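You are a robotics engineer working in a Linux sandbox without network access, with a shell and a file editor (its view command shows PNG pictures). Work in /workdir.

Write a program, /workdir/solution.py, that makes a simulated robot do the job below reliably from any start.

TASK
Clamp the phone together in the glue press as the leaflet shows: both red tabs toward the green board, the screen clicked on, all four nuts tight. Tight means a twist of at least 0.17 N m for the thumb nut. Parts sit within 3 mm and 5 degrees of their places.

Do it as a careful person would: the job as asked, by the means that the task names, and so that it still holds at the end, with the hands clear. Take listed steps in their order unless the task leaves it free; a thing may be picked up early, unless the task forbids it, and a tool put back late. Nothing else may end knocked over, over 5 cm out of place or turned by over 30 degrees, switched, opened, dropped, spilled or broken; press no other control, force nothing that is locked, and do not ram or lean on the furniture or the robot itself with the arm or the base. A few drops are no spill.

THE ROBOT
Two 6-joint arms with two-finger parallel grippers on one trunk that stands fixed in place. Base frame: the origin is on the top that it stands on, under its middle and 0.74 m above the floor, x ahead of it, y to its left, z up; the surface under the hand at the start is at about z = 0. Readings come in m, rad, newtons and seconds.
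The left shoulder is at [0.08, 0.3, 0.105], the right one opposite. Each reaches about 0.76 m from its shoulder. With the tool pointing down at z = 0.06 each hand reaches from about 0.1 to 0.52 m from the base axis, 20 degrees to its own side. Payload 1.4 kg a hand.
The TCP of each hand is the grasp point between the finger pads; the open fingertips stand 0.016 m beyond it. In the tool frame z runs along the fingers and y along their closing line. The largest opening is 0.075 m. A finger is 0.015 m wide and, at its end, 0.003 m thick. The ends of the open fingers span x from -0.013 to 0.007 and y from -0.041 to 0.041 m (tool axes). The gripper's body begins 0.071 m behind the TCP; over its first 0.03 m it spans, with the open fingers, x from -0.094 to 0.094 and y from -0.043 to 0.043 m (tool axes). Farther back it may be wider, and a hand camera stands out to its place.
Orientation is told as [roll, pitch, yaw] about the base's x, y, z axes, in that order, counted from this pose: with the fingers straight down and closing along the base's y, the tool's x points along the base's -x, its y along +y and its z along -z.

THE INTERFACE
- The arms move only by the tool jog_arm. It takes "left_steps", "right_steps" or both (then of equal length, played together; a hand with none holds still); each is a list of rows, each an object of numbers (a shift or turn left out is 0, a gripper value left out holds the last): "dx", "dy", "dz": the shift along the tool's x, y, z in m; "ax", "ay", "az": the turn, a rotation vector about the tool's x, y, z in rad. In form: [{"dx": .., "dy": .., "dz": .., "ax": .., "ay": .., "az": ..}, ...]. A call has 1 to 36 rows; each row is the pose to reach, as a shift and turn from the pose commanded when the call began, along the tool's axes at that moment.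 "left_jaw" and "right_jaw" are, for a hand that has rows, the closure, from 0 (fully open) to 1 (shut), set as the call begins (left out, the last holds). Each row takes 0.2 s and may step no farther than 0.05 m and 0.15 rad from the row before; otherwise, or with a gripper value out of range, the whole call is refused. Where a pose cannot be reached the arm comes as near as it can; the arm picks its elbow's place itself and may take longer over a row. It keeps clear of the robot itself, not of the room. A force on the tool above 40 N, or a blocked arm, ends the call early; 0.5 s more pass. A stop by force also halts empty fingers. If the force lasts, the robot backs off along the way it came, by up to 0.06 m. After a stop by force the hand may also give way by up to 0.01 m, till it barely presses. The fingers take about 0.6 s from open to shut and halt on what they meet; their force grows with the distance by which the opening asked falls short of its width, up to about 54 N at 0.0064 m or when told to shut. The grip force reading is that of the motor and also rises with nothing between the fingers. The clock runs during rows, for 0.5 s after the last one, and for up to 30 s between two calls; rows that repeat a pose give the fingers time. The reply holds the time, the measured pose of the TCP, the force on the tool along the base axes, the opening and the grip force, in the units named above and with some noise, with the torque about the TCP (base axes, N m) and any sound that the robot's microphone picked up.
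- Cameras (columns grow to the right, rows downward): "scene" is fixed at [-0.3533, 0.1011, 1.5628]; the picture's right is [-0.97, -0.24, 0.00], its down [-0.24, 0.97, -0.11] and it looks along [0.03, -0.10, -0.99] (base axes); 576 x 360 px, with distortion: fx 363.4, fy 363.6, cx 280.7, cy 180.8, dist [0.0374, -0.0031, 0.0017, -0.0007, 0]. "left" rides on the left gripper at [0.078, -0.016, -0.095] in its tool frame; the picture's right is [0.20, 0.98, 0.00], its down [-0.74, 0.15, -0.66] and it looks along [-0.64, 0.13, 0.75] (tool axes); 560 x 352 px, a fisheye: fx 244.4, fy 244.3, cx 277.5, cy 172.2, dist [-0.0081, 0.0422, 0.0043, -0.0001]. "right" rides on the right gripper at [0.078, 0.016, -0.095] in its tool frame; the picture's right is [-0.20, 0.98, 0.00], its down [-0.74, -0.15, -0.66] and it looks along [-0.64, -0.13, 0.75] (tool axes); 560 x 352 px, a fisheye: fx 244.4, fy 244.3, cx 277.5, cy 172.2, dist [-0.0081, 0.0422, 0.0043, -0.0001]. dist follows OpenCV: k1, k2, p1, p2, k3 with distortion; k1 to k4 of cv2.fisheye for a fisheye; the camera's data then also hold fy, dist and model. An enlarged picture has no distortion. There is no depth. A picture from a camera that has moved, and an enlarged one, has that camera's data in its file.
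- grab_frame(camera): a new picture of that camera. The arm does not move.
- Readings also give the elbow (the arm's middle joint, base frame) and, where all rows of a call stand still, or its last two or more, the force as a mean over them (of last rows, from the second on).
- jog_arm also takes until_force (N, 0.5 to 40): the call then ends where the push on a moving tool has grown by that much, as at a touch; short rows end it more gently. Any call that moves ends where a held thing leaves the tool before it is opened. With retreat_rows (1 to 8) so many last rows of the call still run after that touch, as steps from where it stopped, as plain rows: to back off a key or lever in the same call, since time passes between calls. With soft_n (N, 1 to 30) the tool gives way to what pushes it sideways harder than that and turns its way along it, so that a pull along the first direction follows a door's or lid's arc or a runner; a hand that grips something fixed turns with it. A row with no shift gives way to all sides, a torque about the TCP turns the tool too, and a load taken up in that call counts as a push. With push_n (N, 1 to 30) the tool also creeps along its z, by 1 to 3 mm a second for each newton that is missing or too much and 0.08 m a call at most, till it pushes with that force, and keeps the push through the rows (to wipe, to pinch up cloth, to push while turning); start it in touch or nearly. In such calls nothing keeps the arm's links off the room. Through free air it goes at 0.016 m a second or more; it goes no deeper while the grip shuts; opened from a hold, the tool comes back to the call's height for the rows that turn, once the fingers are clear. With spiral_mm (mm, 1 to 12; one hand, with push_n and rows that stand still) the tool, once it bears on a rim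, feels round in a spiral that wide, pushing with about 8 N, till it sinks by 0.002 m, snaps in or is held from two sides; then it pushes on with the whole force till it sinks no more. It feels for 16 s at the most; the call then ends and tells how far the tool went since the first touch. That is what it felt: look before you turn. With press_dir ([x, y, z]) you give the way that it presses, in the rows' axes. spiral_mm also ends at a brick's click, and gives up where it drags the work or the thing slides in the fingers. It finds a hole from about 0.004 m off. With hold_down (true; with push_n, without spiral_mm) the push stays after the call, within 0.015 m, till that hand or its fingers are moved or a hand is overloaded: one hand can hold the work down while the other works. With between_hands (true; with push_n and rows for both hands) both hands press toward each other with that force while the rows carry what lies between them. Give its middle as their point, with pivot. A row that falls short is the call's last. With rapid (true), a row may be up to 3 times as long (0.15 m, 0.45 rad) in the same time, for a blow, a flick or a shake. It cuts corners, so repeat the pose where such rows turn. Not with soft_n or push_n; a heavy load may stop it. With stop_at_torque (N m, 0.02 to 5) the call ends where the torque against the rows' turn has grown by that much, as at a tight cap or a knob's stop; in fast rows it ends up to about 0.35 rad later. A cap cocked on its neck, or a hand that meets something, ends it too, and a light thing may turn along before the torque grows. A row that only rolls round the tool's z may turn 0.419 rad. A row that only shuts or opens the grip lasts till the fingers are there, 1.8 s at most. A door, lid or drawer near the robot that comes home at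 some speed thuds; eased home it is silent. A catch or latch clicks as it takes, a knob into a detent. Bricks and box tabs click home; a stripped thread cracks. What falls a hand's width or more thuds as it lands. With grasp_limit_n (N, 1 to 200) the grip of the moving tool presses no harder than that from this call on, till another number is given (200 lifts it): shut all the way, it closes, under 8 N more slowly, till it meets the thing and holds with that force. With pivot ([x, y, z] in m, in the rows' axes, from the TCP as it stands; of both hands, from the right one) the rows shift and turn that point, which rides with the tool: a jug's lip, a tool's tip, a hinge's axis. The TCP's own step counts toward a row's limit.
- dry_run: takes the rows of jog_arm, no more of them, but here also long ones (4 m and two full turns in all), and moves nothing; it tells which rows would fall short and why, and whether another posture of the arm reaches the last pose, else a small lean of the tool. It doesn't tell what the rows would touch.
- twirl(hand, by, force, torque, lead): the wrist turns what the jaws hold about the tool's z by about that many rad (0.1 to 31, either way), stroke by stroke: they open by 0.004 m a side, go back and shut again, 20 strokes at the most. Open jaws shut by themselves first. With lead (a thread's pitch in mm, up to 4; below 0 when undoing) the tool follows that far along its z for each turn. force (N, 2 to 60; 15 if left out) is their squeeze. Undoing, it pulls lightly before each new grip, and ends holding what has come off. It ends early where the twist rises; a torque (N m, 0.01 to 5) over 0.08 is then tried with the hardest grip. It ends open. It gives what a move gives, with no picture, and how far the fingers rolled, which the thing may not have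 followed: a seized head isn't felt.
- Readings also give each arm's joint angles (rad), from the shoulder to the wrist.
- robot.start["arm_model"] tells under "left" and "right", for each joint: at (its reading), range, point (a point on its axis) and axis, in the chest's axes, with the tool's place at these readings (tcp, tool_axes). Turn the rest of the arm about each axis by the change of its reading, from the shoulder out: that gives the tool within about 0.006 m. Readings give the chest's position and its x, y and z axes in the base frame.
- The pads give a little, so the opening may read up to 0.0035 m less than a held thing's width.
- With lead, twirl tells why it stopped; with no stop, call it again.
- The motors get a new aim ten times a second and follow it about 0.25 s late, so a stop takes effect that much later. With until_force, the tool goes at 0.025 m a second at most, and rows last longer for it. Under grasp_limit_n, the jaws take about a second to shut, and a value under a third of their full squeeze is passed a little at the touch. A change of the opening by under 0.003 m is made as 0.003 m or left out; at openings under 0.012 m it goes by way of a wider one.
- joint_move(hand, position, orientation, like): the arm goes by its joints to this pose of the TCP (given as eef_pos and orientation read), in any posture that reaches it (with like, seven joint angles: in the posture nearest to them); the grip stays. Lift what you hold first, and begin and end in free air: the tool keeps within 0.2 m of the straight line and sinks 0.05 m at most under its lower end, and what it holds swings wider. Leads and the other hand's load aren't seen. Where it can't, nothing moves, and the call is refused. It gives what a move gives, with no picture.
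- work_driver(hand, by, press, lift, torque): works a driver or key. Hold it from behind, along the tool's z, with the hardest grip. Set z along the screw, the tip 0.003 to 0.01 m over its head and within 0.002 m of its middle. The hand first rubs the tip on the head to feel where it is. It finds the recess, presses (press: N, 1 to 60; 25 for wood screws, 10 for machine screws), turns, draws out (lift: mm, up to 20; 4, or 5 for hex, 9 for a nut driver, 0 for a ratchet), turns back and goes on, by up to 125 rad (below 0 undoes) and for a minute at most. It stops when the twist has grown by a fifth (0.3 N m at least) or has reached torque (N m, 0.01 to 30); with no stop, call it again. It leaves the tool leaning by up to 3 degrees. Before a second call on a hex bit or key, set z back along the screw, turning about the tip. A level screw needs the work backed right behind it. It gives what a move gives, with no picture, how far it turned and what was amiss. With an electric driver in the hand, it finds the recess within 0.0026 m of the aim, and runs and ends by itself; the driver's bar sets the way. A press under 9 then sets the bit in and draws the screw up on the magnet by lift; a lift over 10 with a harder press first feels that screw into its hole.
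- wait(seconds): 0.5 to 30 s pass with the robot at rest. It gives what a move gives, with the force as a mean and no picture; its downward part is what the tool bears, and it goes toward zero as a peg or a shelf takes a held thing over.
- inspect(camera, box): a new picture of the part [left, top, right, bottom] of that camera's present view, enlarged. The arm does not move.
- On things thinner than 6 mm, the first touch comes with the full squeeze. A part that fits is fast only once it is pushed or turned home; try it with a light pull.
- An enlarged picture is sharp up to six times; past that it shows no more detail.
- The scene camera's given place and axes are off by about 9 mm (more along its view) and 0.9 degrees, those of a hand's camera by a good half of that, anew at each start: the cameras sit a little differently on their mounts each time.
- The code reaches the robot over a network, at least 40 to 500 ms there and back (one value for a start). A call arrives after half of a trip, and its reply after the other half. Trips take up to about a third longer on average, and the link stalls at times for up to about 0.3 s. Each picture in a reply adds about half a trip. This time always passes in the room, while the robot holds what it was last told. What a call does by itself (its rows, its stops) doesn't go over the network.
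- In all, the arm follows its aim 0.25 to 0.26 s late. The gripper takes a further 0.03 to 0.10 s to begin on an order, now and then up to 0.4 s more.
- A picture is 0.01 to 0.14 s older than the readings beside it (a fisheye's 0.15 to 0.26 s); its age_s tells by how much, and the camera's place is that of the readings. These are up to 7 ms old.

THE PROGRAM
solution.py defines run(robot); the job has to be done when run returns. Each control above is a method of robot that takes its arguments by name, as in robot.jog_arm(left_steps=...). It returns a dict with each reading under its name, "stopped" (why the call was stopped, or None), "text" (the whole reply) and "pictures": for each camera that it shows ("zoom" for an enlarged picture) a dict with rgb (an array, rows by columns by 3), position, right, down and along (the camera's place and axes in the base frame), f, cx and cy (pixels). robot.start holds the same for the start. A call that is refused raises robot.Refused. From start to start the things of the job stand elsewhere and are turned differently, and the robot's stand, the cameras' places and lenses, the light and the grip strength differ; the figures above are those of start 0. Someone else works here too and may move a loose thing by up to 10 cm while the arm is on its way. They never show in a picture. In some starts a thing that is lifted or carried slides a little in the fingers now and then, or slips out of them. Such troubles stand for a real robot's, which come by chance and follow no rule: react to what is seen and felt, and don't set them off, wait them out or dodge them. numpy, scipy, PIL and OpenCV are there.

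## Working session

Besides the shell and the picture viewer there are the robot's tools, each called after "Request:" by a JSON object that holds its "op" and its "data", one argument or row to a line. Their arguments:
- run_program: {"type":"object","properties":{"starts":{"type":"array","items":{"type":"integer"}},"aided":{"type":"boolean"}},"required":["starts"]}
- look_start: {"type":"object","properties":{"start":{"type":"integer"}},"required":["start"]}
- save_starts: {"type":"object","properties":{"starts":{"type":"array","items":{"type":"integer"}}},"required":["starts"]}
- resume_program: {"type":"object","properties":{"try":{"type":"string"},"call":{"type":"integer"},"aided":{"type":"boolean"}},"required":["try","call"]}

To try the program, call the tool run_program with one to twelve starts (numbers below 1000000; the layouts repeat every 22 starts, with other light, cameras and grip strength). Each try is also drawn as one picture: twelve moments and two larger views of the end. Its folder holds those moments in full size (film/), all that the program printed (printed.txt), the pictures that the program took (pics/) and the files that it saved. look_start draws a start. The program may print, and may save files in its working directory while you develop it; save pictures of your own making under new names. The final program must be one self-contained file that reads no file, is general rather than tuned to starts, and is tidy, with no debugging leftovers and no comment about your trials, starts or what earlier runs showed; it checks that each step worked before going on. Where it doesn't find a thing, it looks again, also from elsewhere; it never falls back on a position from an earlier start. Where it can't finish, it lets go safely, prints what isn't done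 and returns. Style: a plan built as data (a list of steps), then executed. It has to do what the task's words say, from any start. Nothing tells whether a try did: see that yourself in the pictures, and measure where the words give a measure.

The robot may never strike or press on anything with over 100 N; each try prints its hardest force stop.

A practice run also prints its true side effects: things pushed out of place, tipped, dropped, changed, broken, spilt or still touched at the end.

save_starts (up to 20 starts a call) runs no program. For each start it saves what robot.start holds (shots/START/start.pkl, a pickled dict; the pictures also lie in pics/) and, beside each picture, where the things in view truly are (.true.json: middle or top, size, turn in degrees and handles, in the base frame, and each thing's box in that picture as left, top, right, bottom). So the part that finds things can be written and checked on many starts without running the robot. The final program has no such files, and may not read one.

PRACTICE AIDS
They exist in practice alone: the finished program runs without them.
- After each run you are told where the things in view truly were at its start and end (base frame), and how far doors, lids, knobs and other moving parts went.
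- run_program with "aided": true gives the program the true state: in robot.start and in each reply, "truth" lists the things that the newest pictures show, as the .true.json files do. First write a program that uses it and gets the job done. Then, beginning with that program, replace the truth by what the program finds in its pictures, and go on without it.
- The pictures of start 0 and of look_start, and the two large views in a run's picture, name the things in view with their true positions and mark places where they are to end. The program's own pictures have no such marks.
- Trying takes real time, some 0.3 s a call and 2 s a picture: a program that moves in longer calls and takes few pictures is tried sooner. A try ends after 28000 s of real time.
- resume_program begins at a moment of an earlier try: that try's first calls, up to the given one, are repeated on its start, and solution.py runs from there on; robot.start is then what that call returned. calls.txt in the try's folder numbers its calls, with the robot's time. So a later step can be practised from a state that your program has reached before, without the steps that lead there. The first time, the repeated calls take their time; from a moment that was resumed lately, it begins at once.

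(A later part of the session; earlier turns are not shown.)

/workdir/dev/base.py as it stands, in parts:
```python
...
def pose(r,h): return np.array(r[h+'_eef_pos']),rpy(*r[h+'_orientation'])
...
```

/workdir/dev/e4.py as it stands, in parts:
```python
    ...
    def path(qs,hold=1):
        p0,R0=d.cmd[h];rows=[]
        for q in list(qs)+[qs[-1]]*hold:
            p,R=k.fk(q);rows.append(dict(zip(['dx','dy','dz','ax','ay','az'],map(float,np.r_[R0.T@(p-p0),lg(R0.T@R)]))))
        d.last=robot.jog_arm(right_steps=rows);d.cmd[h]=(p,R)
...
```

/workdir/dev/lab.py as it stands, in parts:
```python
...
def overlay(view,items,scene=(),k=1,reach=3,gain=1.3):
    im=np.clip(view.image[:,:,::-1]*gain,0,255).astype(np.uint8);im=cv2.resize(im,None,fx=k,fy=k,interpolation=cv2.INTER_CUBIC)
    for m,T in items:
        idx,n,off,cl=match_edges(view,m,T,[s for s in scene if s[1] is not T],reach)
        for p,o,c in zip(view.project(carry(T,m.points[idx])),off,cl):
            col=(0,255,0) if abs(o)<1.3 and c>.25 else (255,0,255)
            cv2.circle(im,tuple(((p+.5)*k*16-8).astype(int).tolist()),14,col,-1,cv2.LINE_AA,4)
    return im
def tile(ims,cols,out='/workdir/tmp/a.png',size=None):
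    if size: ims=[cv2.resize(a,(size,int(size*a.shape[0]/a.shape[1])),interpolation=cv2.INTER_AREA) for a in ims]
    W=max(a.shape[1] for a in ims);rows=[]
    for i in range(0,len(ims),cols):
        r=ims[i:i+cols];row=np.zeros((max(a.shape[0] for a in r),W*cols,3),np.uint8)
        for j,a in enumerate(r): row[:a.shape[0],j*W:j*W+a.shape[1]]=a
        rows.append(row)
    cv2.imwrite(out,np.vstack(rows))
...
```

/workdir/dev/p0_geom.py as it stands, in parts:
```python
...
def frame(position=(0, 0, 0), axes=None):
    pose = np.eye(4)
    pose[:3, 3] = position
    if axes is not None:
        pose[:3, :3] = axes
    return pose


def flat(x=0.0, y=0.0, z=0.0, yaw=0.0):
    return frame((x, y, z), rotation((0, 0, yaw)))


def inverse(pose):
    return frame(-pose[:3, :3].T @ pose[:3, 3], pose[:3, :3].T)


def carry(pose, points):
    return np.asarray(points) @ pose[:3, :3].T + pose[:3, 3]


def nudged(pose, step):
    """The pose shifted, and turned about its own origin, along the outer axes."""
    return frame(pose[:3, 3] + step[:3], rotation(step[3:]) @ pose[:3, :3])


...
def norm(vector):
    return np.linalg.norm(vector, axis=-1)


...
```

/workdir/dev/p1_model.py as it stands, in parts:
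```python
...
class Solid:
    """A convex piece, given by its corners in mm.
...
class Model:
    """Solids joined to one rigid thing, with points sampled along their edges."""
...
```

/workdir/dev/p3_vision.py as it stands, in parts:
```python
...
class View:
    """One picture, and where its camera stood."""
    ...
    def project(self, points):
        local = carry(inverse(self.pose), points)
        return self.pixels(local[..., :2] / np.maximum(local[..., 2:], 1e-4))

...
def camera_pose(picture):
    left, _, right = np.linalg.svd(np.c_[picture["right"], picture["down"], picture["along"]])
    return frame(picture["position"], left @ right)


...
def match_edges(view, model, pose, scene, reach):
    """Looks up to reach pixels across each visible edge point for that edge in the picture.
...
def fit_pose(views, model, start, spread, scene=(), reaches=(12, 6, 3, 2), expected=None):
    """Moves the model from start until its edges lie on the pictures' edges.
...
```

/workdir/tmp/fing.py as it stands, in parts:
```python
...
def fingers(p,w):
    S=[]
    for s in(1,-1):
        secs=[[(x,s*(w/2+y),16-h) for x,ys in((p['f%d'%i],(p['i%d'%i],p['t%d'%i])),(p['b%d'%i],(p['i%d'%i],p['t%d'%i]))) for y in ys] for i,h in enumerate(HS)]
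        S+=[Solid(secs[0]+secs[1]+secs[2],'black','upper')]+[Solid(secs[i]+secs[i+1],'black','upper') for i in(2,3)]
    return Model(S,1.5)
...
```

View /workdir/tmp/a.png

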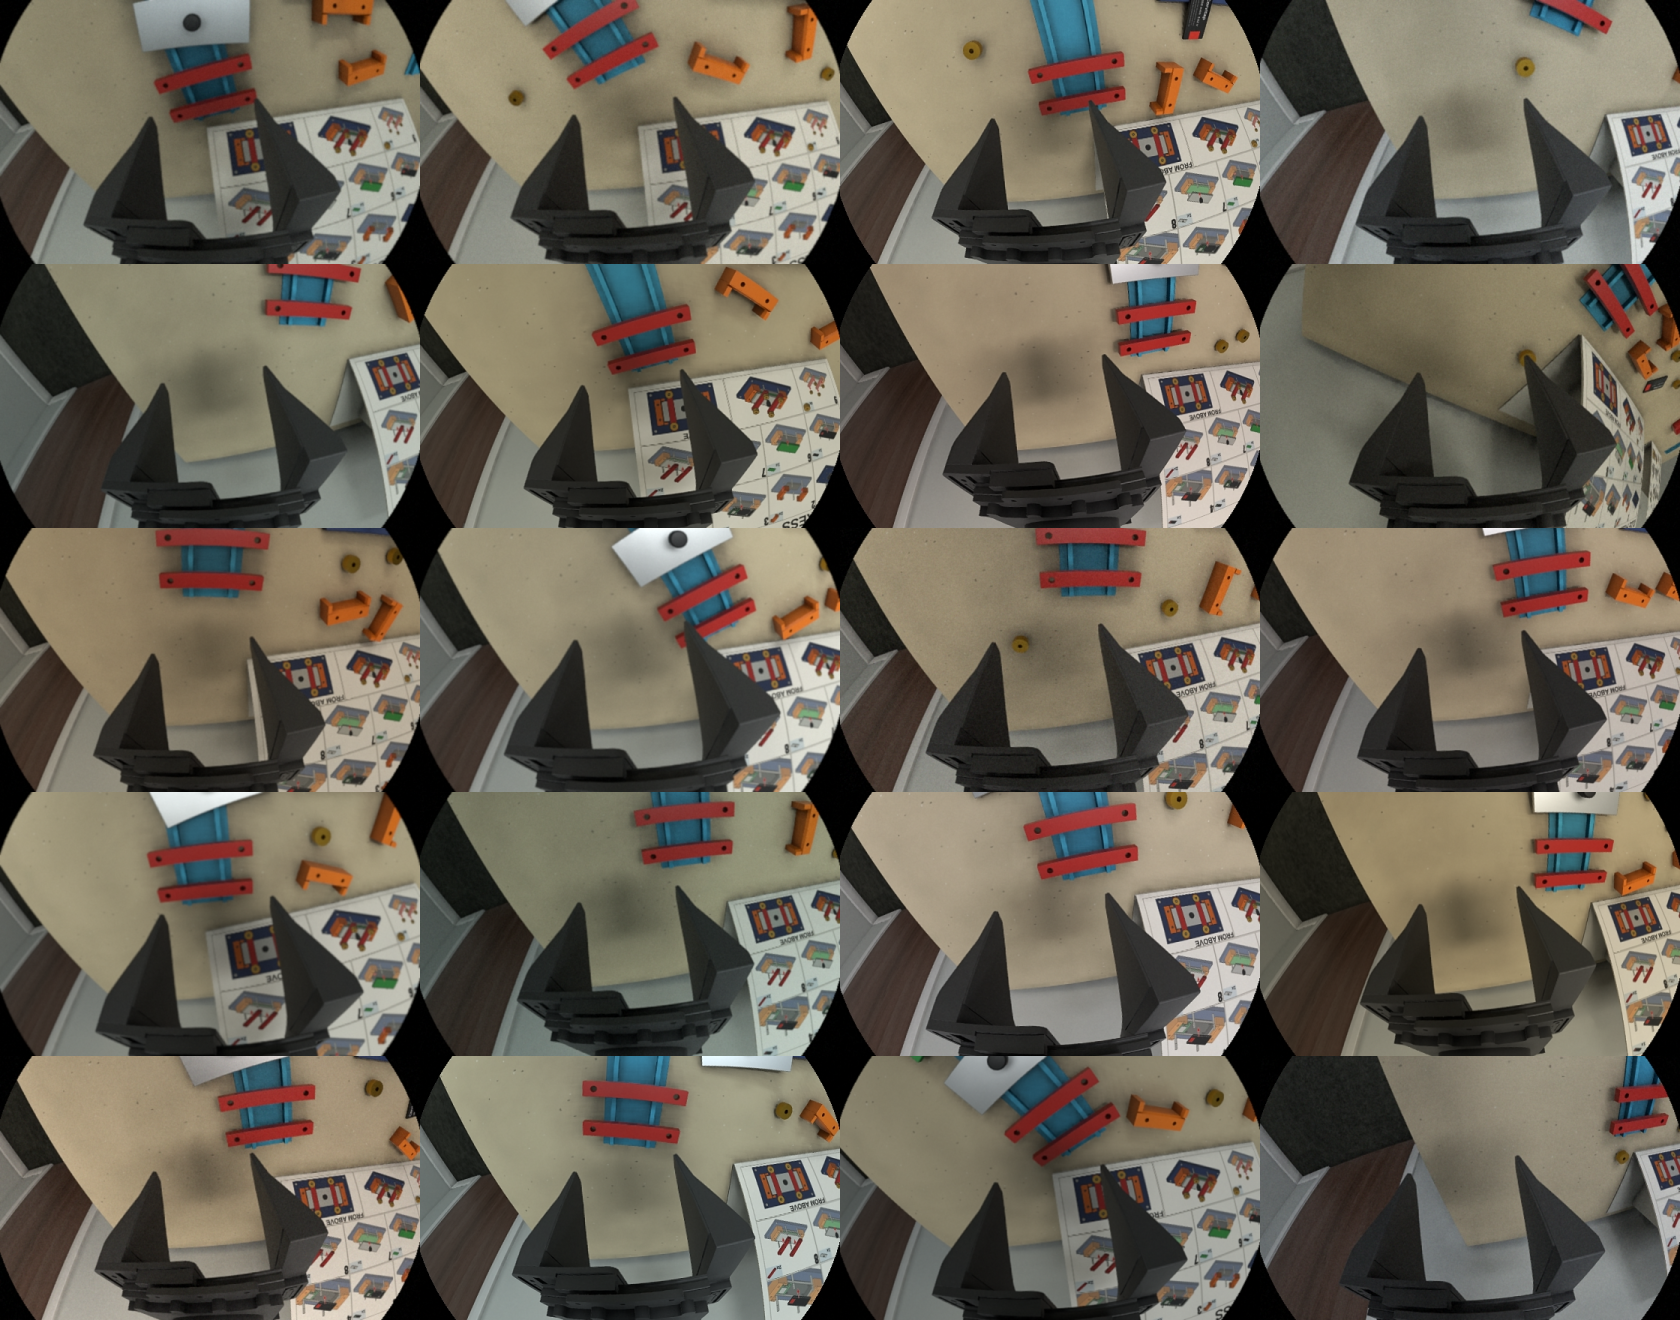

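```bash
cd /workdir; python - <<'E'
import sys;sys.path.insert(0,'dev');sys.path.insert(0,'tmp')
from lab import *
import base as B, fing as F
L=pickle.load(open('runs/006_start0/log.pkl','rb'));ims=[]
p=F.p
for e in L[36:46]:
    h=e['cam'];T=frame(*B.pose(e['read'],h));v=View(e['pic']);w=e['read'][h+'_gripper_width']*1000;m=F.fingers(p,w);k=v.f/244
    f=max((fit_pose([v],m,T@flat(*d),[.005]*3+[.004]*3,reaches=[int(r*k) for r in(12,8,5)]+[4,3],expected=T) for d in [(0,0,0)]+list(np.vstack([np.eye(3),-np.eye(3)])*.005)),key=lambda f:f.count)
    print(h,round(w,1),round(v.f),f.support,gap(inverse(T)@f.pose,np.eye(4))*1000)
    ims.append(overlay(v,[(m,f.pose)],gain=2.2))
tile([ims[i] for i in(0,1,4,5,7,9)],3)
s=pickle.load(open('shots/0/start.pkl','rb'));print(s['arm_model']['right']);print(L[36]['read']['text'])
E
```

```text
right 74.9 579 0.8260869565217391 [ 2.3844 -3.9862 -5.124   2.8205 -1.7978 -2.4497]
left 74.9 579 0.722972972972973 [  1.4703   4.0806 -10.3574  -5.9294  -2.9786   4.8523]
right 56.1 579 0.6978021978021978 [ 2.2116 -3.9515 -5.4162  0.2817  1.0958  0.8405]
left 56.1 579 0.6529411764705882 [  1.3583   4.0102 -10.8061   2.7764   1.633    0.0177]
right 38.0 579 0.6778846153846154 [ 2.7154 -3.8777 -7.5738  0.5624  0.9616 -6.1016]
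left 38.0 579 0.6487804878048781 [  2.3501   3.5551 -12.512    4.8105   3.9175  -0.859 ]
right 19.1 579 0.6871508379888268 [ 3.6784 -3.1026 -9.0978 -4.7168 -0.0582  7.7747]
left 19.1 579 0.6779661016949152 [  3.455    3.4086 -13.8536   4.3028   3.0803  -0.7816]
right 0.0 579 0.6704545454545454 [-0.2215 -4.2997 -5.9991 -1.8545  0.098   0.2623]
left 0.0 579 0.6704545454545454 [ -0.3653   4.6335 -11.2771   0.8145   1.283   -0.0195]
{'at': [0.00401, 0.43302, 0.0, 1.27217, 1.4303, 1.56172, 0.0103], 'range': [[-2.58309, 3.01942], [-1.53589, 2.05949], [0.0, 0.0], [0.03491, 3.05433], [-1.53589, 1.53589], [0.03491, 3.10669], [-2.05949, 2.05949]], 'point': [[0.06, -0.3, -0.0409], [0.08, -0.2999, 0.0], [0.08, -0.2999, 0.0], [0.1908, -0.2995, 0.2397], [0.4416, -0.2985, 0.2663], [0.4815, -0.2983, 0.1926], [0.4423, -0.2982, 0.157]], 'axis': [[0.0, 0.0, 1.0], [-0.004, 1.0, 0.0], [0.0, 0.0, 0.0], [-0.004, 1.0, 0.0], [-0.004, 1.0, 0.0], [-1.0, -0.004, -0.0063], [0.0063, 0.0091, -0.9999]], 'slides': [False, False, False, False, False, False, False], 'tcp': [0.3991, -0.2967, 0.0258], 'tool_axes': [[-1.0, 0.0063, -0.0062], [0.0063, 0.9999, 0.0092], [0.0063, 0.0091, -0.9999]]}
t: 86.1
left_eef_pos: [0.2787, 0.121, 0.1693]
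left_orientation: [-0.019, -0.988, -1.545]
left_contact_force: [1.2, -0.6, 0.3]
left_mean force: [0.67, -0.34, 0.46]
left_ft_torque: [0.02, 0.06, 0.0]
left_gripper_width: 0.0749
left_finger_force: 0.1
left_joint angles: [0.284, -0.281, 0.0, 2.065, 0.951, 0.642, -1.065]
left_elbow: [0.0091, 0.315, 0.3591]
right_eef_pos: [0.2834, -0.1147, 0.1148]
right_orientation: [0.043, 0.023, 2.478]
right_contact_force: [2.2, 2.6, 0.1]
right_mean force: [1.79, 1.86, 0.5]
right_ft_torque: [-0.05, -0.02, -0.03]
right_gripper_width: 0.0749
right_finger_force: 0.0
right_joint angles: [0.859, 0.084, 0.0, 1.784, 1.316, 1.595, -1.618]
right_elbow: [0.0879, -0.2681, 0.3681]
right joints allow a turn about the tool's z of: [3.84, -0.349]
chest position: [0.0, 0.0, 0.1052]
chest axes: [[1.0, 0.0, 0.0], [0.0, 1.0, 0.0], [0.0, 0.0, 1.0]]
```

View /workdir/tmp/a.png

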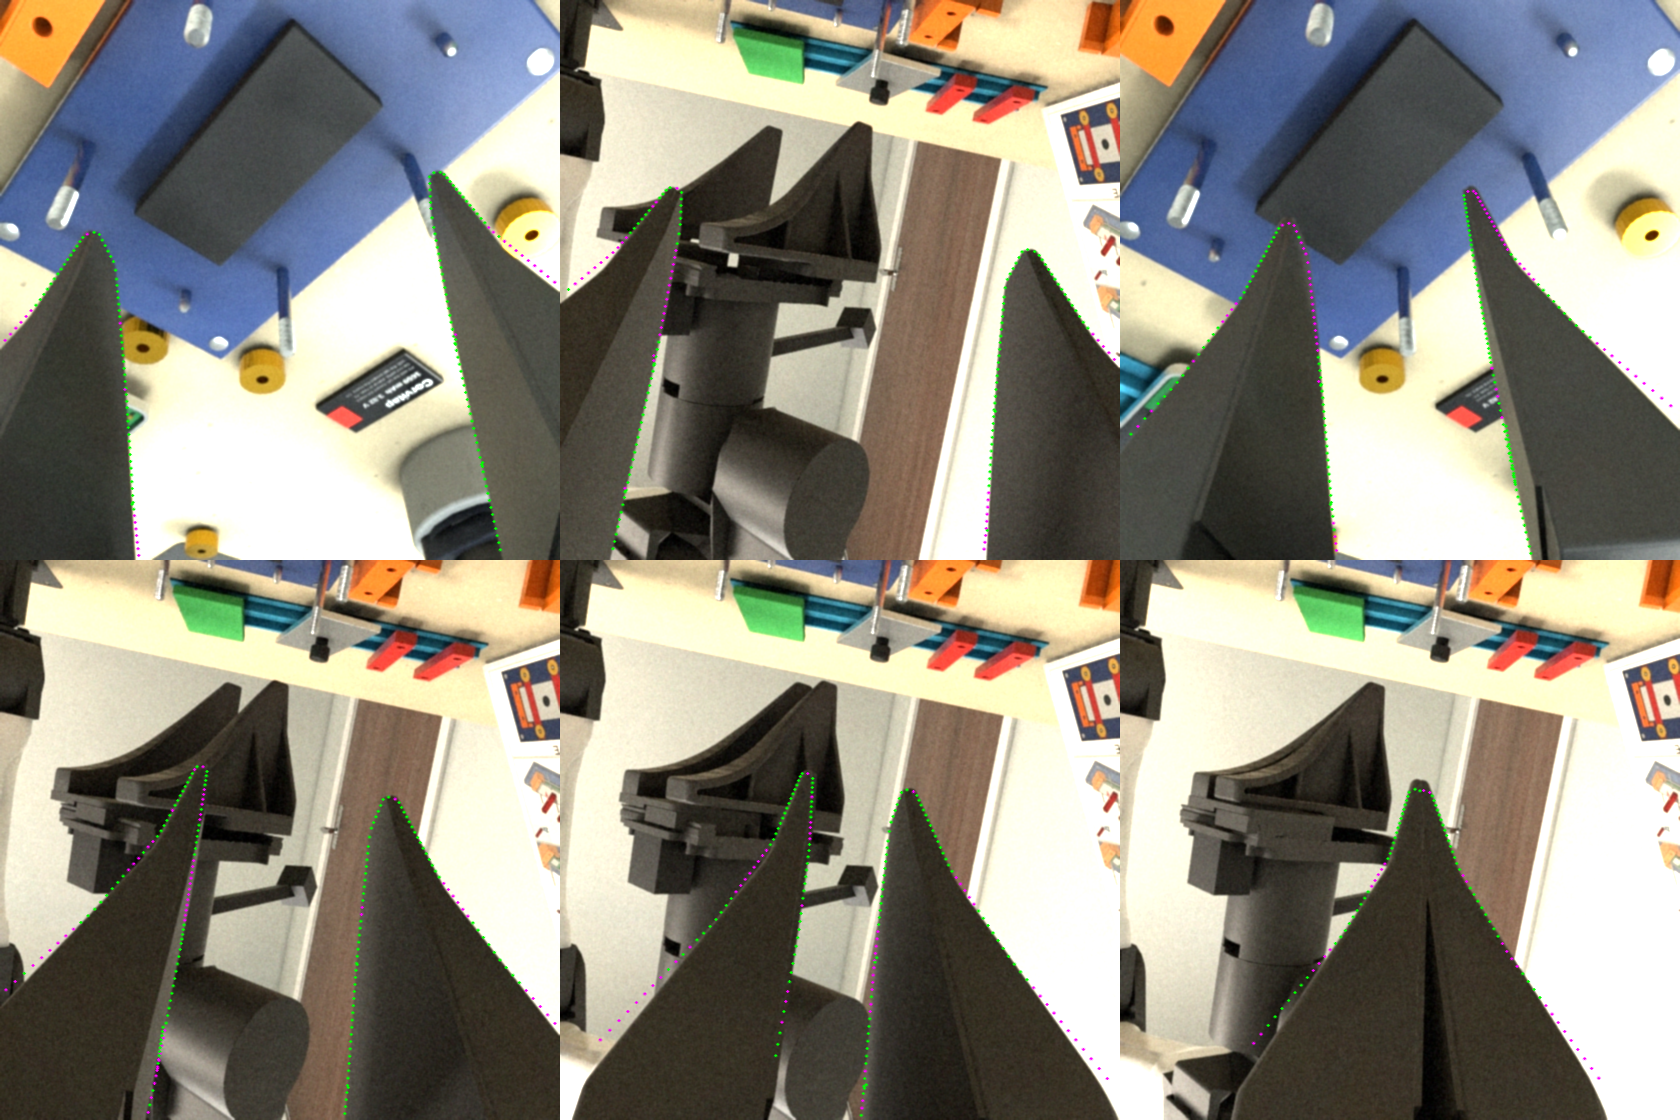

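```bash
cd /workdir; cat > tmp/fing2.py <<'E'
import sys;sys.path.insert(0,'dev')
from lab import *
import base as B
from scipy.spatial import cKDTree
HS=[0,2,12,23,32,42]
def fingers(p,w):
    S=[]
    for s in(1,-1):
        secs=[[(p['f%d'%i],s*(w/2+p['i%d'%i]),16-h),(p['f%d'%i],s*(w/2+p['t%d'%i]),16-h),(p['b%d'%i],s*(w/2+p['j%d'%i]),16-h),(p['b%d'%i],s*(w/2+p['u%d'%i]),16-h)] for i,h in enumerate(HS)]
        S+=[Solid(secs[0]+secs[1]+secs[2]+secs[3],'black','upper')]+[Solid(secs[i]+secs[i+1],'black','upper') for i in(3,4)]
    return Model(S,1.)
def full(q):
    p={}
    for i,h in enumerate(HS):
        p['f%d'%i]=q['f0'] if i==0 else 6.5
        p['b%d'%i]=[q['b0'],q['b1'],(q['b1']*11+q['b3']*10)/21,q['b3'],q['b4'],q['b5']][i]
        p['i%d'%i]=[q['i0'],q['i1'],(q['i1']*11+q['i3']*10)/21,q['i3'],q['i4'],q['i5']][i]
        p['j%d'%i]=[q['i0'],q['i1'],(q['i1']*11+q['j3']*10)/21,q['j3'],q['j3'],q['j3']][i]
        p['t%d'%i]=[q['t0'],q['t1'],(q['t1']*11+q['t3']*10)/21,q['t3'],q['t4'],q['t5']][i]
        p['u%d'%i]=[q['t0'],q['t1'],(q['t1']*11+4.5*10)/21,4.5,5,5][i]
    return p
q=dict(f0=5.5,b0=-4.5,b1=-6.5,b3=-24,b4=-31,b5=-41,i0=.3,i1=.1,i3=.1,i4=.6,i5=1.,j3=.2,t0=1.9,t1=2.4,t3=6.4,t4=9.5,t5=13.)
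L=pickle.load(open('runs/006_start0/log.pkl','rb'));obs=[]
def local(pic,T): return View(pic,inverse(T)@camera_pose(pic))
for h in HANDS:
    obs.append([[(local(e['pic'],frame(*B.pose(e['read'],h))),round(e['read'][h+'_gripper_width']*1000,1)) for e in L[36:46] if e['cam']==h],np.eye(4),[.006]*3+[.004]*3])
for i in range(20):
    s=pickle.load(open(f'shots/{i}/start.pkl','rb'))
    for h in HANDS: obs.append([[(local(s['pictures'][h],frame(*B.pose(s,h))),75.)],np.eye(4),[.006]*3+[.007]*3])
for e in L[32:36]:
    T=frame(*B.pose(e['read'],'right'));obs.append([[(local(e['pic'],flat(z=.015)@T),75.)],np.eye(4),[.01]*3+[.04]*3])
for o in obs:
    v,w=o[0][0];m=fingers(full(q),w);k=v.f/244
    o[1]=max((fit_pose([v],m,flat(*d),o[2],reaches=[int(r*k) for r in(12,8,5)]+[4,3],expected=np.eye(4)) for d in [(0,0,0)]+list(np.vstack([np.eye(3),-np.eye(3)])*.007)),key=lambda f:f.count).pose
free=list(q)
for it in range(9):
    cache={}
    def get(w):
        if w not in cache:
            m=fingers(full(q),w);D=[];key=lambda a:np.c_[a.points,a.normals[0]*1e-3+a.normals[1]*1e-3,a.owner]
            for k in free:
                r=dict(q);r[k]+=.01;m2=fingers(full(r),w);d,j=cKDTree(key(m2)).query(key(m));dd=(m2.points[j]-m.points)/.01
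                dd-=m.tangents*np.sum(dd*m.tangents,1)[:,None];dd[norm(dd)>3e-3]=0;D.append(dd)
            cache[w]=m,np.array(D)
        return cache[w]
    H=np.eye(len(free))*3.;g=np.zeros(len(free));R=[];back=[]
    for o in obs:
        A=[];b=[];W=[];T=o[1]
        for v,w in o[0]:
            m,D=get(w);idx,n,off,cl=match_edges(v,m,T,(),8 if it<4 else 4);P=carry(T,m.points[idx]);Lc=carry(inverse(v.pose),P)
            pull=(np.c_[n,-np.sum(n*Lc[:,:2],1)/Lc[:,2]]*v.f/Lc[:,2:])@v.pose[:3,:3].T
            A.append(np.c_[pull,np.cross(P-T[:3,3],pull),np.einsum('kni,ni->nk',D[:,idx],pull@T[:3,:3])]);b.append(off);W.append(cl/(1+(off/(3 if it<4 else 1))**2)*(1+5*(m.points[idx,2]>.0145)))
        A=np.vstack(A);b=np.concatenate(b);W=np.concatenate(W);N=A.T@(A*W[:,None]);r=A.T@(W*b);P=np.diag(1/np.square(o[2]));N[:6,:6]+=P;r[:6]+=P@gap(np.eye(4),T)
        Ni=np.linalg.inv(N[:6,:6]);S=N[6:,:6]@Ni;H+=N[6:,6:]-S@N[:6,6:];g+=r[6:]-S@r[:6];R.append(np.abs(b[W>.1]));back.append((Ni,r[:6],N[:6,6:]))
    d=np.linalg.solve(H,g)
    for k,x in zip(free,d): q[k]+=x
    for o,(Ni,r,Nx) in zip(obs,back): o[1]=nudged(o[1],Ni@(r-Nx@d))
    print('med %.3f'%np.median(np.concatenate(R)),{k:round(float(v),2) for k,v in q.items()}) if it in(0,4,8) else 0
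G=np.array([gap(o[1],np.eye(4)) for o in obs])*1000;print(G[:4].round(2));print(G[2:42].mean(0),G[2:42].std(0))
for o in obs[:2]:
    for v,w in o[0]:
        f=fit_pose([v],get(w)[0],o[1],o[2],reaches=(4,3,2),expected=np.eye(4));print(w,round(f.support,2),(gap(f.pose,o[1])*1000).round(2))
tile([overlay(v,[(get(w)[0],o[1])],gain=2) for o,(v,w) in[(obs[1],obs[1][0][0]),(obs[0],obs[0][0][2]),(obs[1],obs[1][0][4]),(obs[-4],obs[-4][0][0]),(obs[-3],obs[-3][0][0]),(obs[-2],obs[-2][0][0])]],3)
E
time python tmp/fing2.py
```

```text
med 0.342 {'f0': 4.89, 'b0': -4.54, 'b1': -6.56, 'b3': -24.32, 'b4': -30.18, 'b5': -37.37, 'i0': 0.34, 'i1': -0.09, 'i3': -0.14, 'i4': 0.24, 'i5': 1.41, 'j3': 0.32, 't0': 1.96, 't1': 2.3, 't3': 6.0, 't4': 8.48, 't5': 12.87}
med 0.312 {'f0': 3.13, 'b0': -4.95, 'b1': -7.05, 'b3': -23.22, 'b4': -28.7, 'b5': -35.77, 'i0': 0.35, 'i1': 0.51, 'i3': -0.13, 'i4': 0.09, 'i5': 1.27, 'j3': 0.02, 't0': 0.94, 't1': 2.18, 't3': 5.86, 't4': 7.7, 't5': 12.09}
med 0.251 {'f0': 3.37, 'b0': -6.42, 'b1': -7.86, 'b3': -23.55, 'b4': -28.91, 'b5': -35.85, 'i0': 0.52, 'i1': 2.7, 'i3': -0.22, 'i4': -0.15, 'i5': 0.8, 'j3': 0.01, 't0': 1.21, 't1': 1.78, 't3': 5.57, 't4': 7.39, 't5': 11.81}
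[[  1.82   4.25  -8.06 -15.3  -14.49   6.37]
 [  2.62  -3.95  -2.98  15.36  -2.32   5.1 ]
 [  0.89   2.69  -8.89  -6.48  -5.89   4.49]
 [  2.53  -2.76  -3.48   9.98   0.74  -1.47]]
[ 0.3228 -0.3502  0.5483  2.2208 -0.958   0.3123] [4.8436 3.1981 5.9095 8.5232 3.3384 5.0652]
74.9 0.81 [-0.23  0.16 -0.39  5.27 12.87  2.44]
56.1 0.7 [-0.57  0.04  0.72 10.82  9.63 -8.05]
38.0 0.77 [ 0.15 -0.22 -0.75 15.59  9.72 -5.15]
19.1 0.65 [-0.35  0.08  0.89 15.12 14.37 -8.77]
0.0 0.9 [-5.68  1.35  5.76 17.98 13.6  -6.93]
74.9 0.9 [  0.14  -0.18  -0.5   -8.02   6.5  -12.19]
56.1 0.76 [-0.37 -0.37  0.41 -6.67 -4.22 -7.04]
38.0 0.83 [  0.44   0.29  -1.24 -13.96  -1.37  -2.51]
19.1 0.73 [  1.09   0.7   -2.16 -16.97  -2.08   8.19]
0.0 0.82 [ -6.78  -1.48   7.17 -17.75   1.29  -4.73]
real	0m55.108s
user	0m52.777s
sys	0m0.757s
```

View /workdir/tmp/a.png

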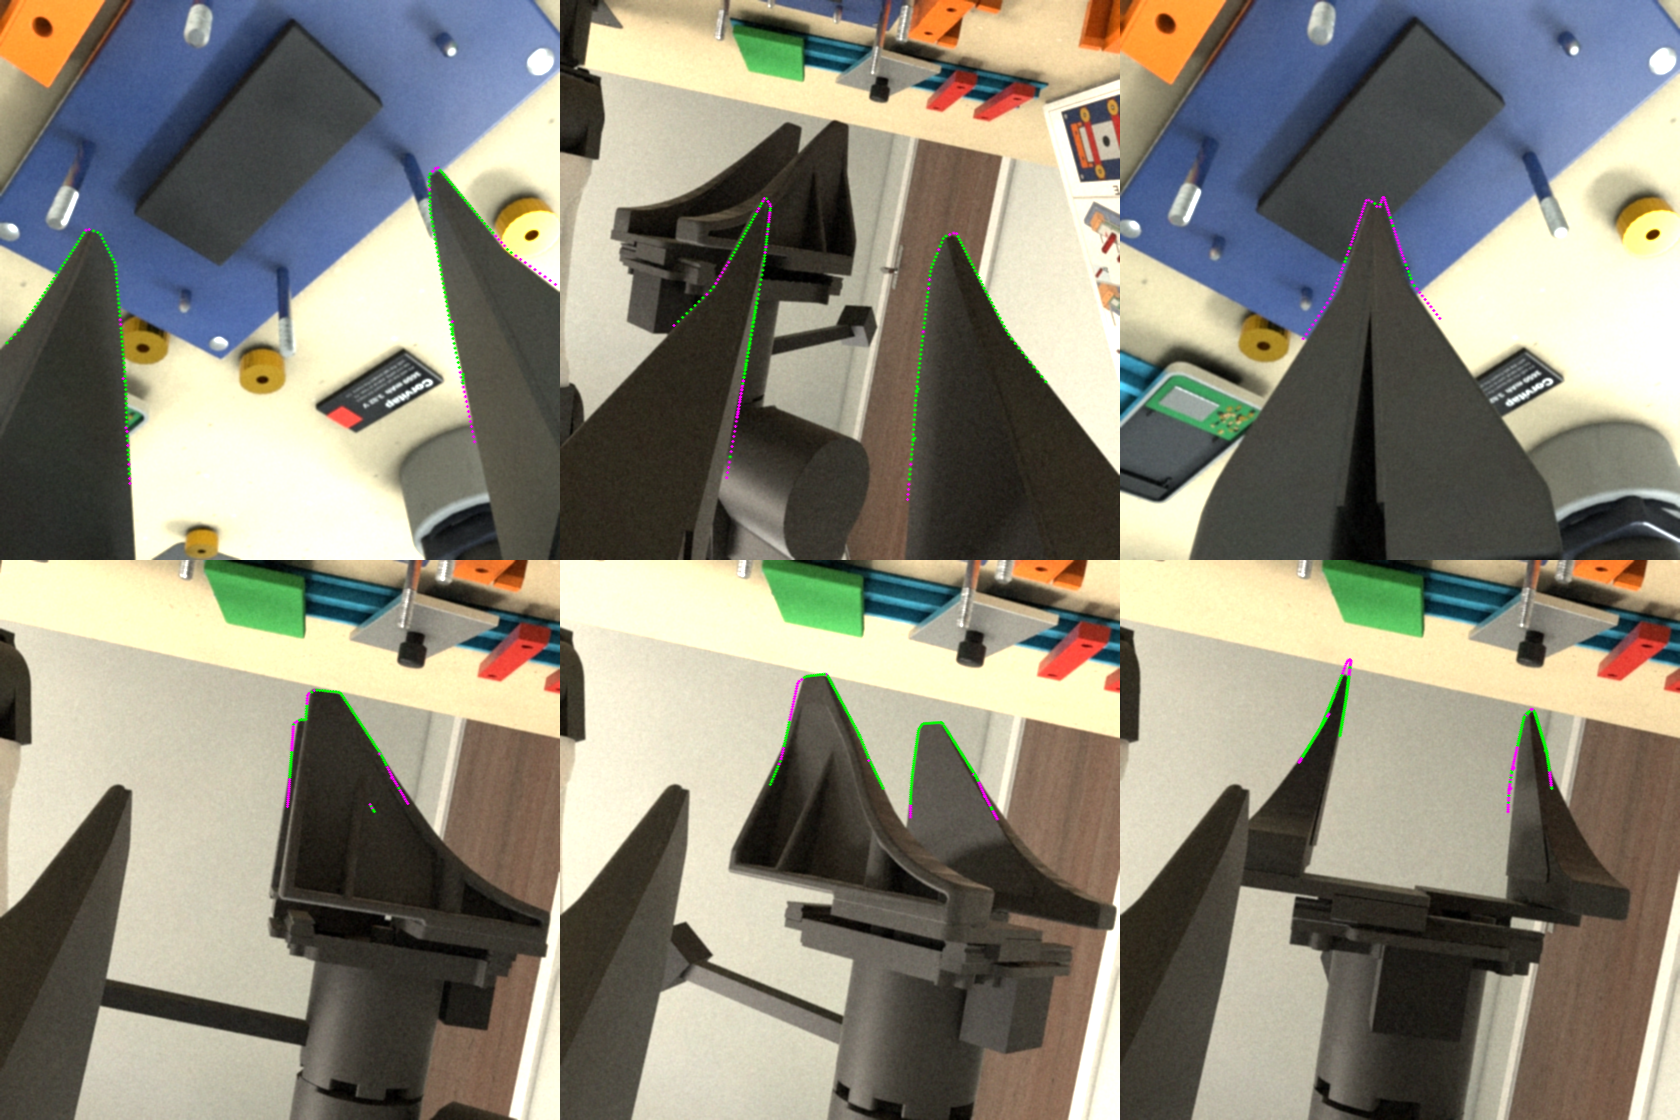

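```bash
cd /workdir; python - <<'E'
s=open('tmp/fing2.py').read()
a=s.index('HS=[0');b=s.index("L=pickle.load")
s=s[:a]+'''def fingers(p,w):
    S=[]
    for s in(1,-1):
        sec=lambda h,f,b,i,t:[(x,s*(w/2+y),16-h) for x in(f,b) for y in(i,t)]
        S+=[Solid(sec(0,p['f0']-.5,p['b0']+1.2,p['i0']+.3,p['t0']-.4)+sec(1,p['f0'],p['b0'],p['i0'],p['t0'])+sec(21,p['f1'],p['b1'],p['i1'],p['t1']),'black','upper')]
    return Model(S,.7)
full=lambda q:q
q=dict(f0=6.,b0=-5.5,i0=0.,t0=2.3,f1=6.5,b1=-22.,i1=0.,t1=5.8)
'''+s[b:]
s=s.replace("free=list(q)","free=[k for k in q if k!='f0']").replace("[.006]*3+[.004]*3","[.006]*3+[.005]*3").replace("(1+5*(m.points[idx,2]>.0145))","(1+2*(m.points[idx,2]>.0145))")
s=s.replace("tile([overlay","""def crop(v,m,T):
    im=overlay(v,[(m,T)],gain=2,k=3);u=v.project(carry(T,m.corners))*3;a=np.maximum(u.min(0)-20,0).astype(int);b=(u.max(0)+20).astype(int);return im[a[1]:b[1],a[0]:b[0]]
tile([crop(v,get(w)[0],o[1]) for o,(v,w) in[(obs[1],obs[1][0][0]),(obs[1],obs[1][0][2]),(obs[0],obs[0][0][1]),(obs[1],obs[1][0][4]),(obs[-4],obs[-4][0][0]),(obs[-3],obs[-3][0][0])]],2)
0 and tile([overlay""")
open('tmp/fing3.py','w').write(s)
E
time python tmp/fing3.py
```

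```text
med 0.145 {'f0': 6.0, 'b0': -5.45, 'i0': -0.3, 't0': 2.36, 'f1': 6.57, 'b1': -23.01, 'i1': -0.12, 't1': 5.72}
med 0.110 {'f0': 6.0, 'b0': -5.54, 'i0': -0.3, 't0': 2.46, 'f1': 6.33, 'b1': -23.5, 'i1': 0.02, 't1': 5.86}
med 0.101 {'f0': 6.0, 'b0': -5.47, 'i0': -0.22, 't0': 2.6, 'f1': 6.36, 'b1': -23.33, 'i1': 0.06, 't1': 5.94}
[[  1.43   4.27 -10.12  -1.54  -4.48   5.67]
 [  2.3   -3.82  -5.     7.34   1.91   7.89]
 [  0.48   2.58 -10.61   0.6   -3.64   1.13]
 [  2.17  -2.66  -5.31   1.68   0.34   1.76]]
[-0.0366 -0.3587 -1.2575  1.6827  0.4879  0.0386] [4.8437 3.1791 5.8191 4.1617 1.5181 4.2096]
74.9 0.94 [-0.07  0.01 -0.07  0.45  4.68 -2.02]
56.1 0.92 [-0.24  0.07  0.29  3.8   5.61 -2.17]
38.0 0.91 [-0.   -0.02 -0.06  1.46  3.05 -0.88]
19.1 0.94 [-0.18  0.13  0.35 -0.89  4.12 -3.26]
0.0 0.69 [-9.64  2.6  10.96  1.46  4.22 -5.54]
74.9 0.99 [ 0.17 -0.15 -0.09 -5.46  0.9  -7.11]
56.1 0.99 [ 0.02 -0.17  0.15 -3.65 -0.5  -4.39]
38.0 0.99 [ 0.19  0.08 -0.55 -3.65 -3.57 -1.28]
19.1 0.93 [ 0.65  0.15 -0.8  -1.21 -1.56 -5.66]
0.0 0.8 [-5.33 -1.66  5.45 -4.52 -1.54 -7.97]
real	0m19.904s
user	0m18.101s
sys	0m0.830s
```

View /workdir/tmp/a.png

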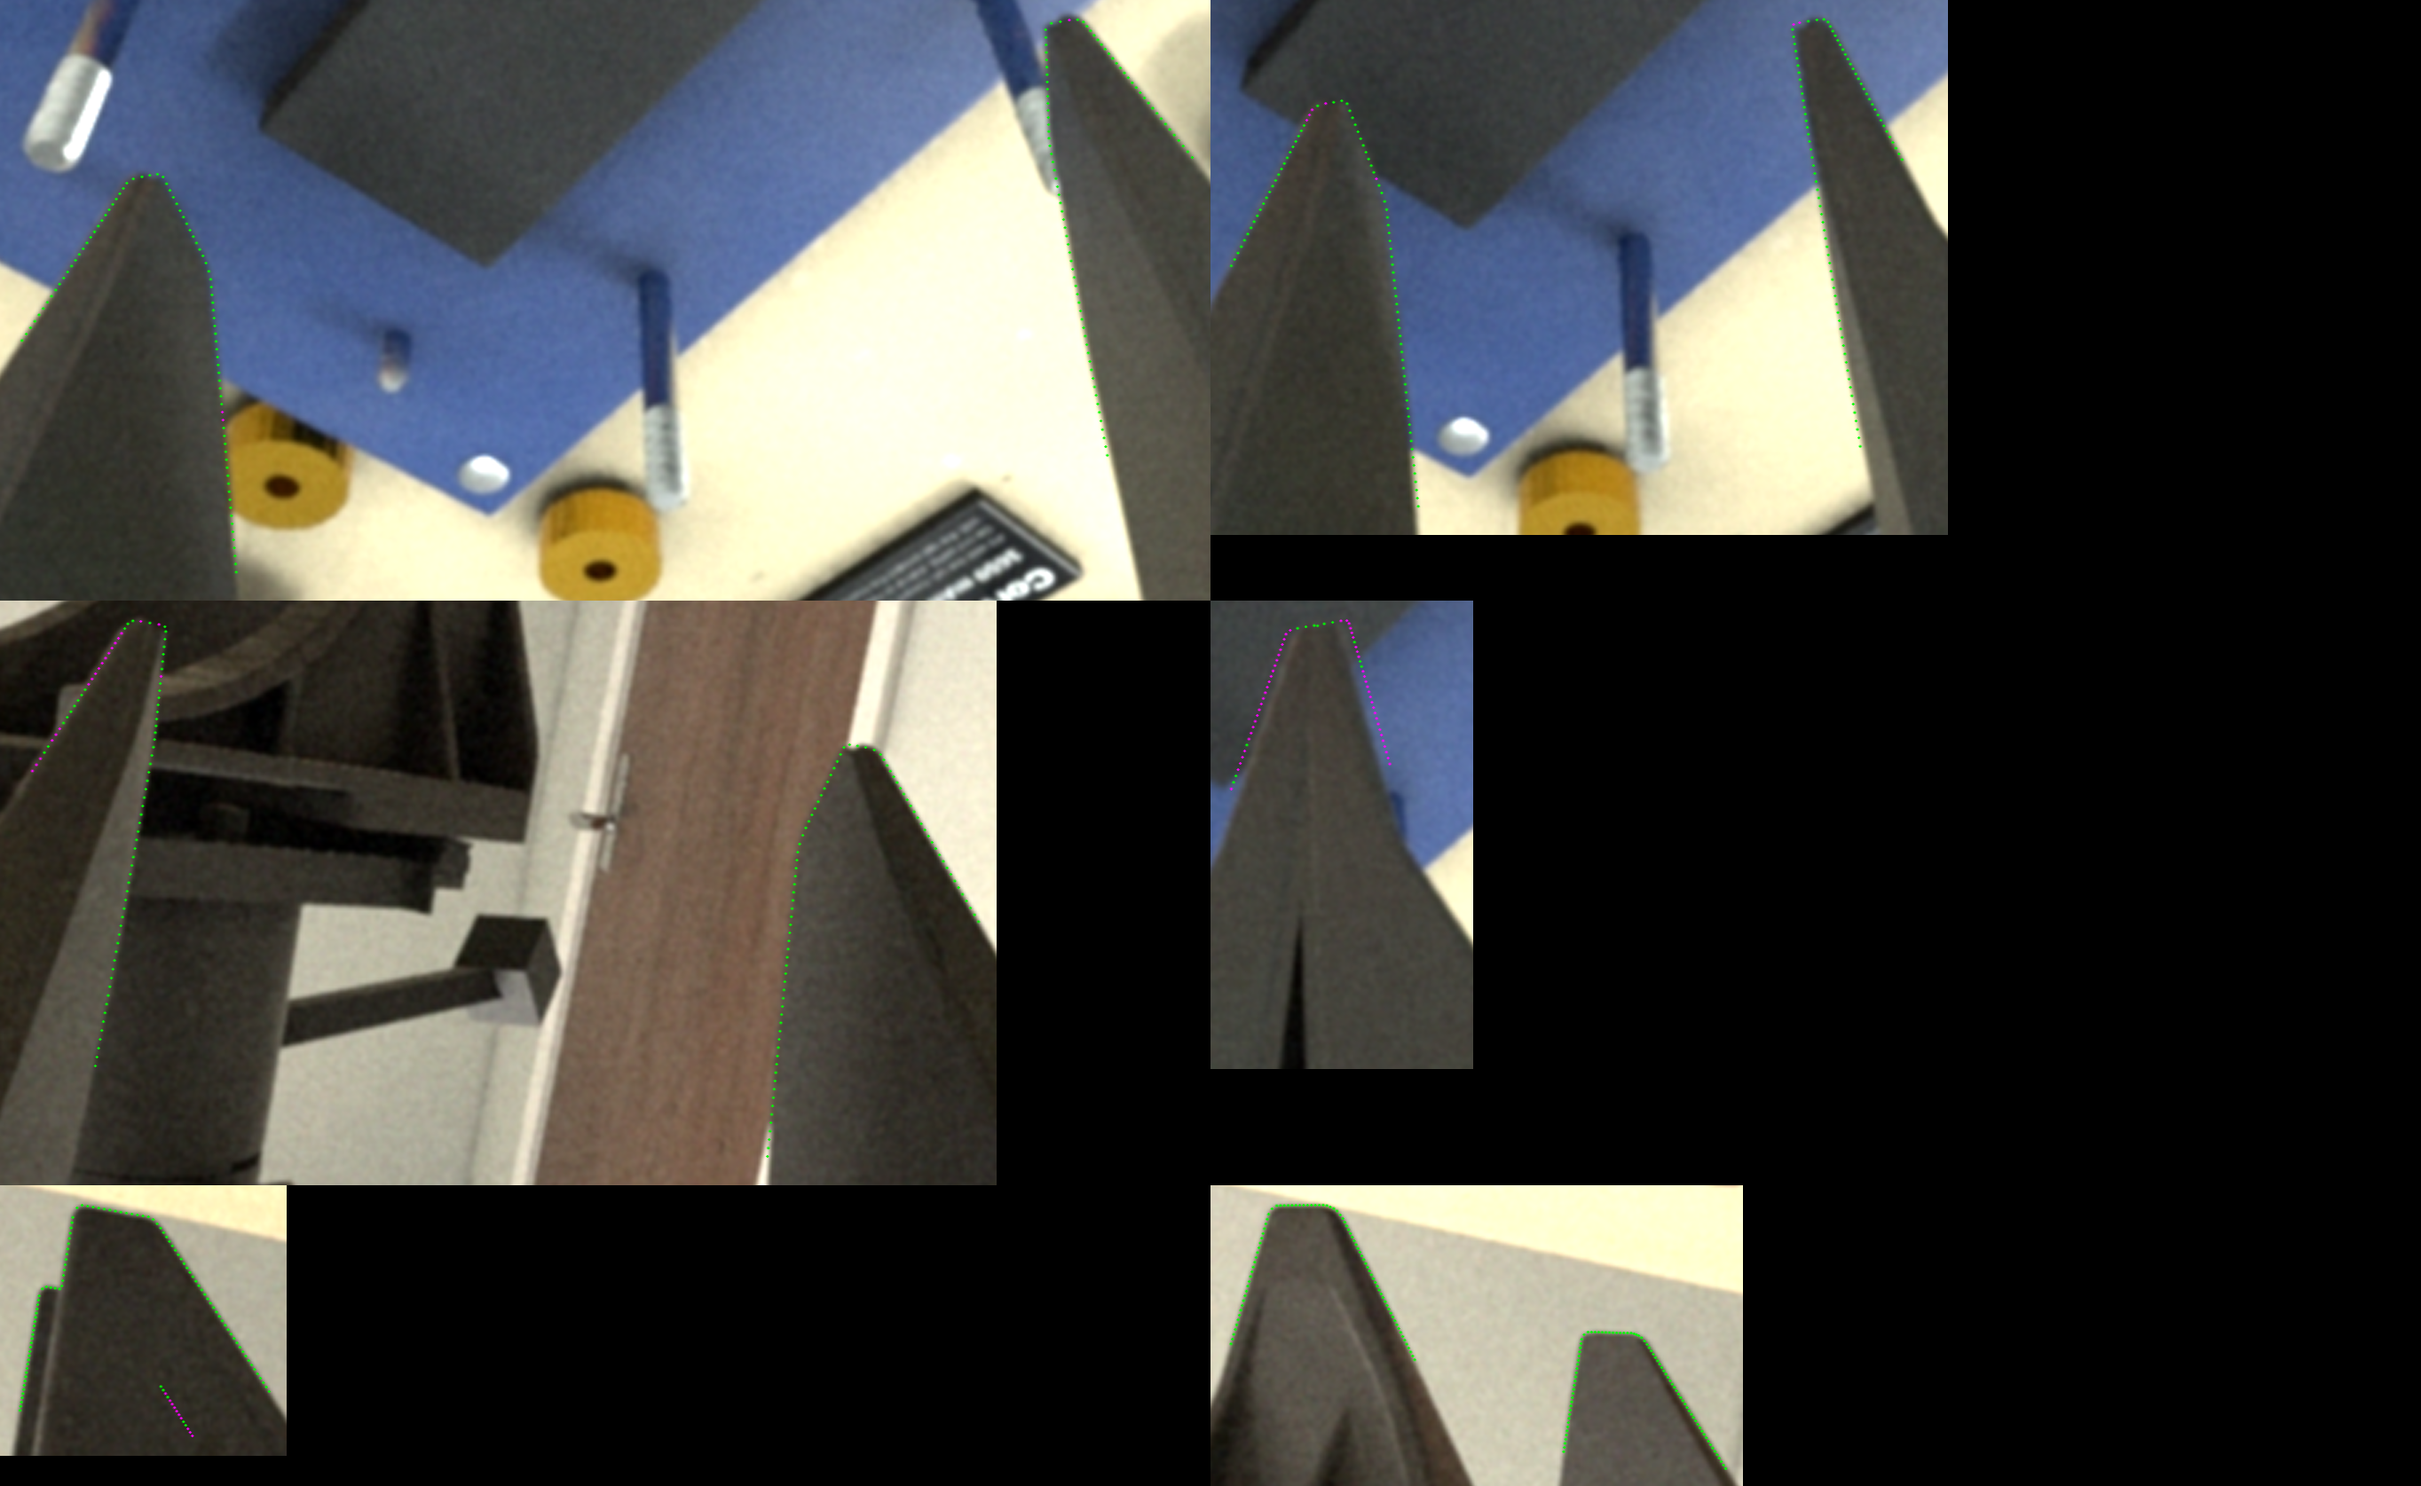

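```bash
cd /workdir; cat runs/006_start0/pics/000_right.json; echo; cat shots/0/pics/000_right.json; echo; python - <<'E'
import sys;sys.path.insert(0,'dev')
from lab import *
import base as B
L=pickle.load(open('runs/006_start0/log.pkl','rb'));s=pickle.load(open('shots/0/start.pkl','rb'))
for h in HANDS:
    print(h,{k:v for k,v in s['pictures'][h].items() if k!='rgb'})
    print((inverse(frame(*B.pose(s,h)))@camera_pose(s['pictures'][h]))[:3])
    for e in L[36:40]:
        if e['cam']==h: print((inverse(frame(*B.pose(e['read'],h)))@camera_pose(e['pic']))[:3],{k:v for k,v in e['pic'].items() if k in('f','cx','cy','fy')})
E
```

```text
{"position": [0.321, -0.2802, 0.2257], "right": [0.2081, 0.9781, 0.0104], "down": [0.7329, -0.163, 0.6606], "along": [0.6477, -0.1299, -0.7507], "f": 244.4, "cx": 277.5, "cy": 172.2, "fy": 244.3, "dist": [-0.0081, 0.0422, 0.0043, -0.0001], "model": "fisheye", "age_s": 0.227}
{"position": [0.321, -0.2802, 0.2257], "right": [0.2081, 0.9781, 0.0104], "down": [0.7329, -0.163, 0.6606], "along": [0.6477, -0.1299, -0.7507], "f": 244.4, "cx": 277.5, "cy": 172.2, "fy": 244.3, "dist": [-0.0081, 0.0422, 0.0043, -0.0001], "model": "fisheye", "age_s": 0.227}
left {'position': array([0.3222, 0.2804, 0.2249]), 'right': array([-0.2111,  0.9774, -0.0075]), 'down': array([0.7311, 0.163 , 0.6625]), 'along': array([ 0.6488,  0.1344, -0.749 ]), 'f': 244.4, 'cx': 277.5, 'cy': 172.2, 'fy': 244.3, 'dist': array([-0.0081,  0.0422,  0.0043, -0.0001]), 'model': 'fisheye', 'age_s': 0.168}
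[[ 0.2043 -0.7382 -0.6429  0.0765]
 [ 0.9789  0.1546  0.1336 -0.0163]
 [ 0.0008 -0.6567  0.7542 -0.0951]]
[[ 0.2021 -0.7385 -0.6433  0.0775]
 [ 0.9794  0.1516  0.1336 -0.0148]
 [-0.0011 -0.657   0.7539 -0.0949]] {'f': 579.1, 'cx': 279.8, 'cy': 272.2}
[[ 0.2019 -0.7387 -0.6431  0.0774]
 [ 0.9794  0.152   0.1328 -0.0147]
 [-0.0003 -0.6566  0.7542 -0.0948]] {'f': 579.1, 'cx': 279.8, 'cy': 272.2}
right {'position': array([ 0.321 , -0.2802,  0.2257]), 'right': array([0.2081, 0.9781, 0.0104]), 'down': array([ 0.7329, -0.163 ,  0.6606]), 'along': array([ 0.6477, -0.1299, -0.7507]), 'f': 244.4, 'cx': 277.5, 'cy': 172.2, 'fy': 244.3, 'dist': array([-0.0081,  0.0422,  0.0043, -0.0001]), 'model': 'fisheye', 'age_s': 0.227}
[[-0.2013 -0.7386 -0.6434  0.0775]
 [ 0.9795 -0.1519 -0.1321  0.0168]
 [-0.0002 -0.6568  0.7541 -0.0953]]
[[-0.2017 -0.7394 -0.6423  0.0777]
 [ 0.9795 -0.1513 -0.1333  0.0156]
 [ 0.0014 -0.656   0.7547 -0.0954]] {'f': 579.1, 'cx': 279.8, 'cy': 272.2}
[[-0.2029 -0.739  -0.6424  0.0777]
 [ 0.9792 -0.1526 -0.1338  0.0156]
 [ 0.0009 -0.6562  0.7546 -0.0953]] {'f': 579.1, 'cx': 279.8, 'cy': 272.2}
```

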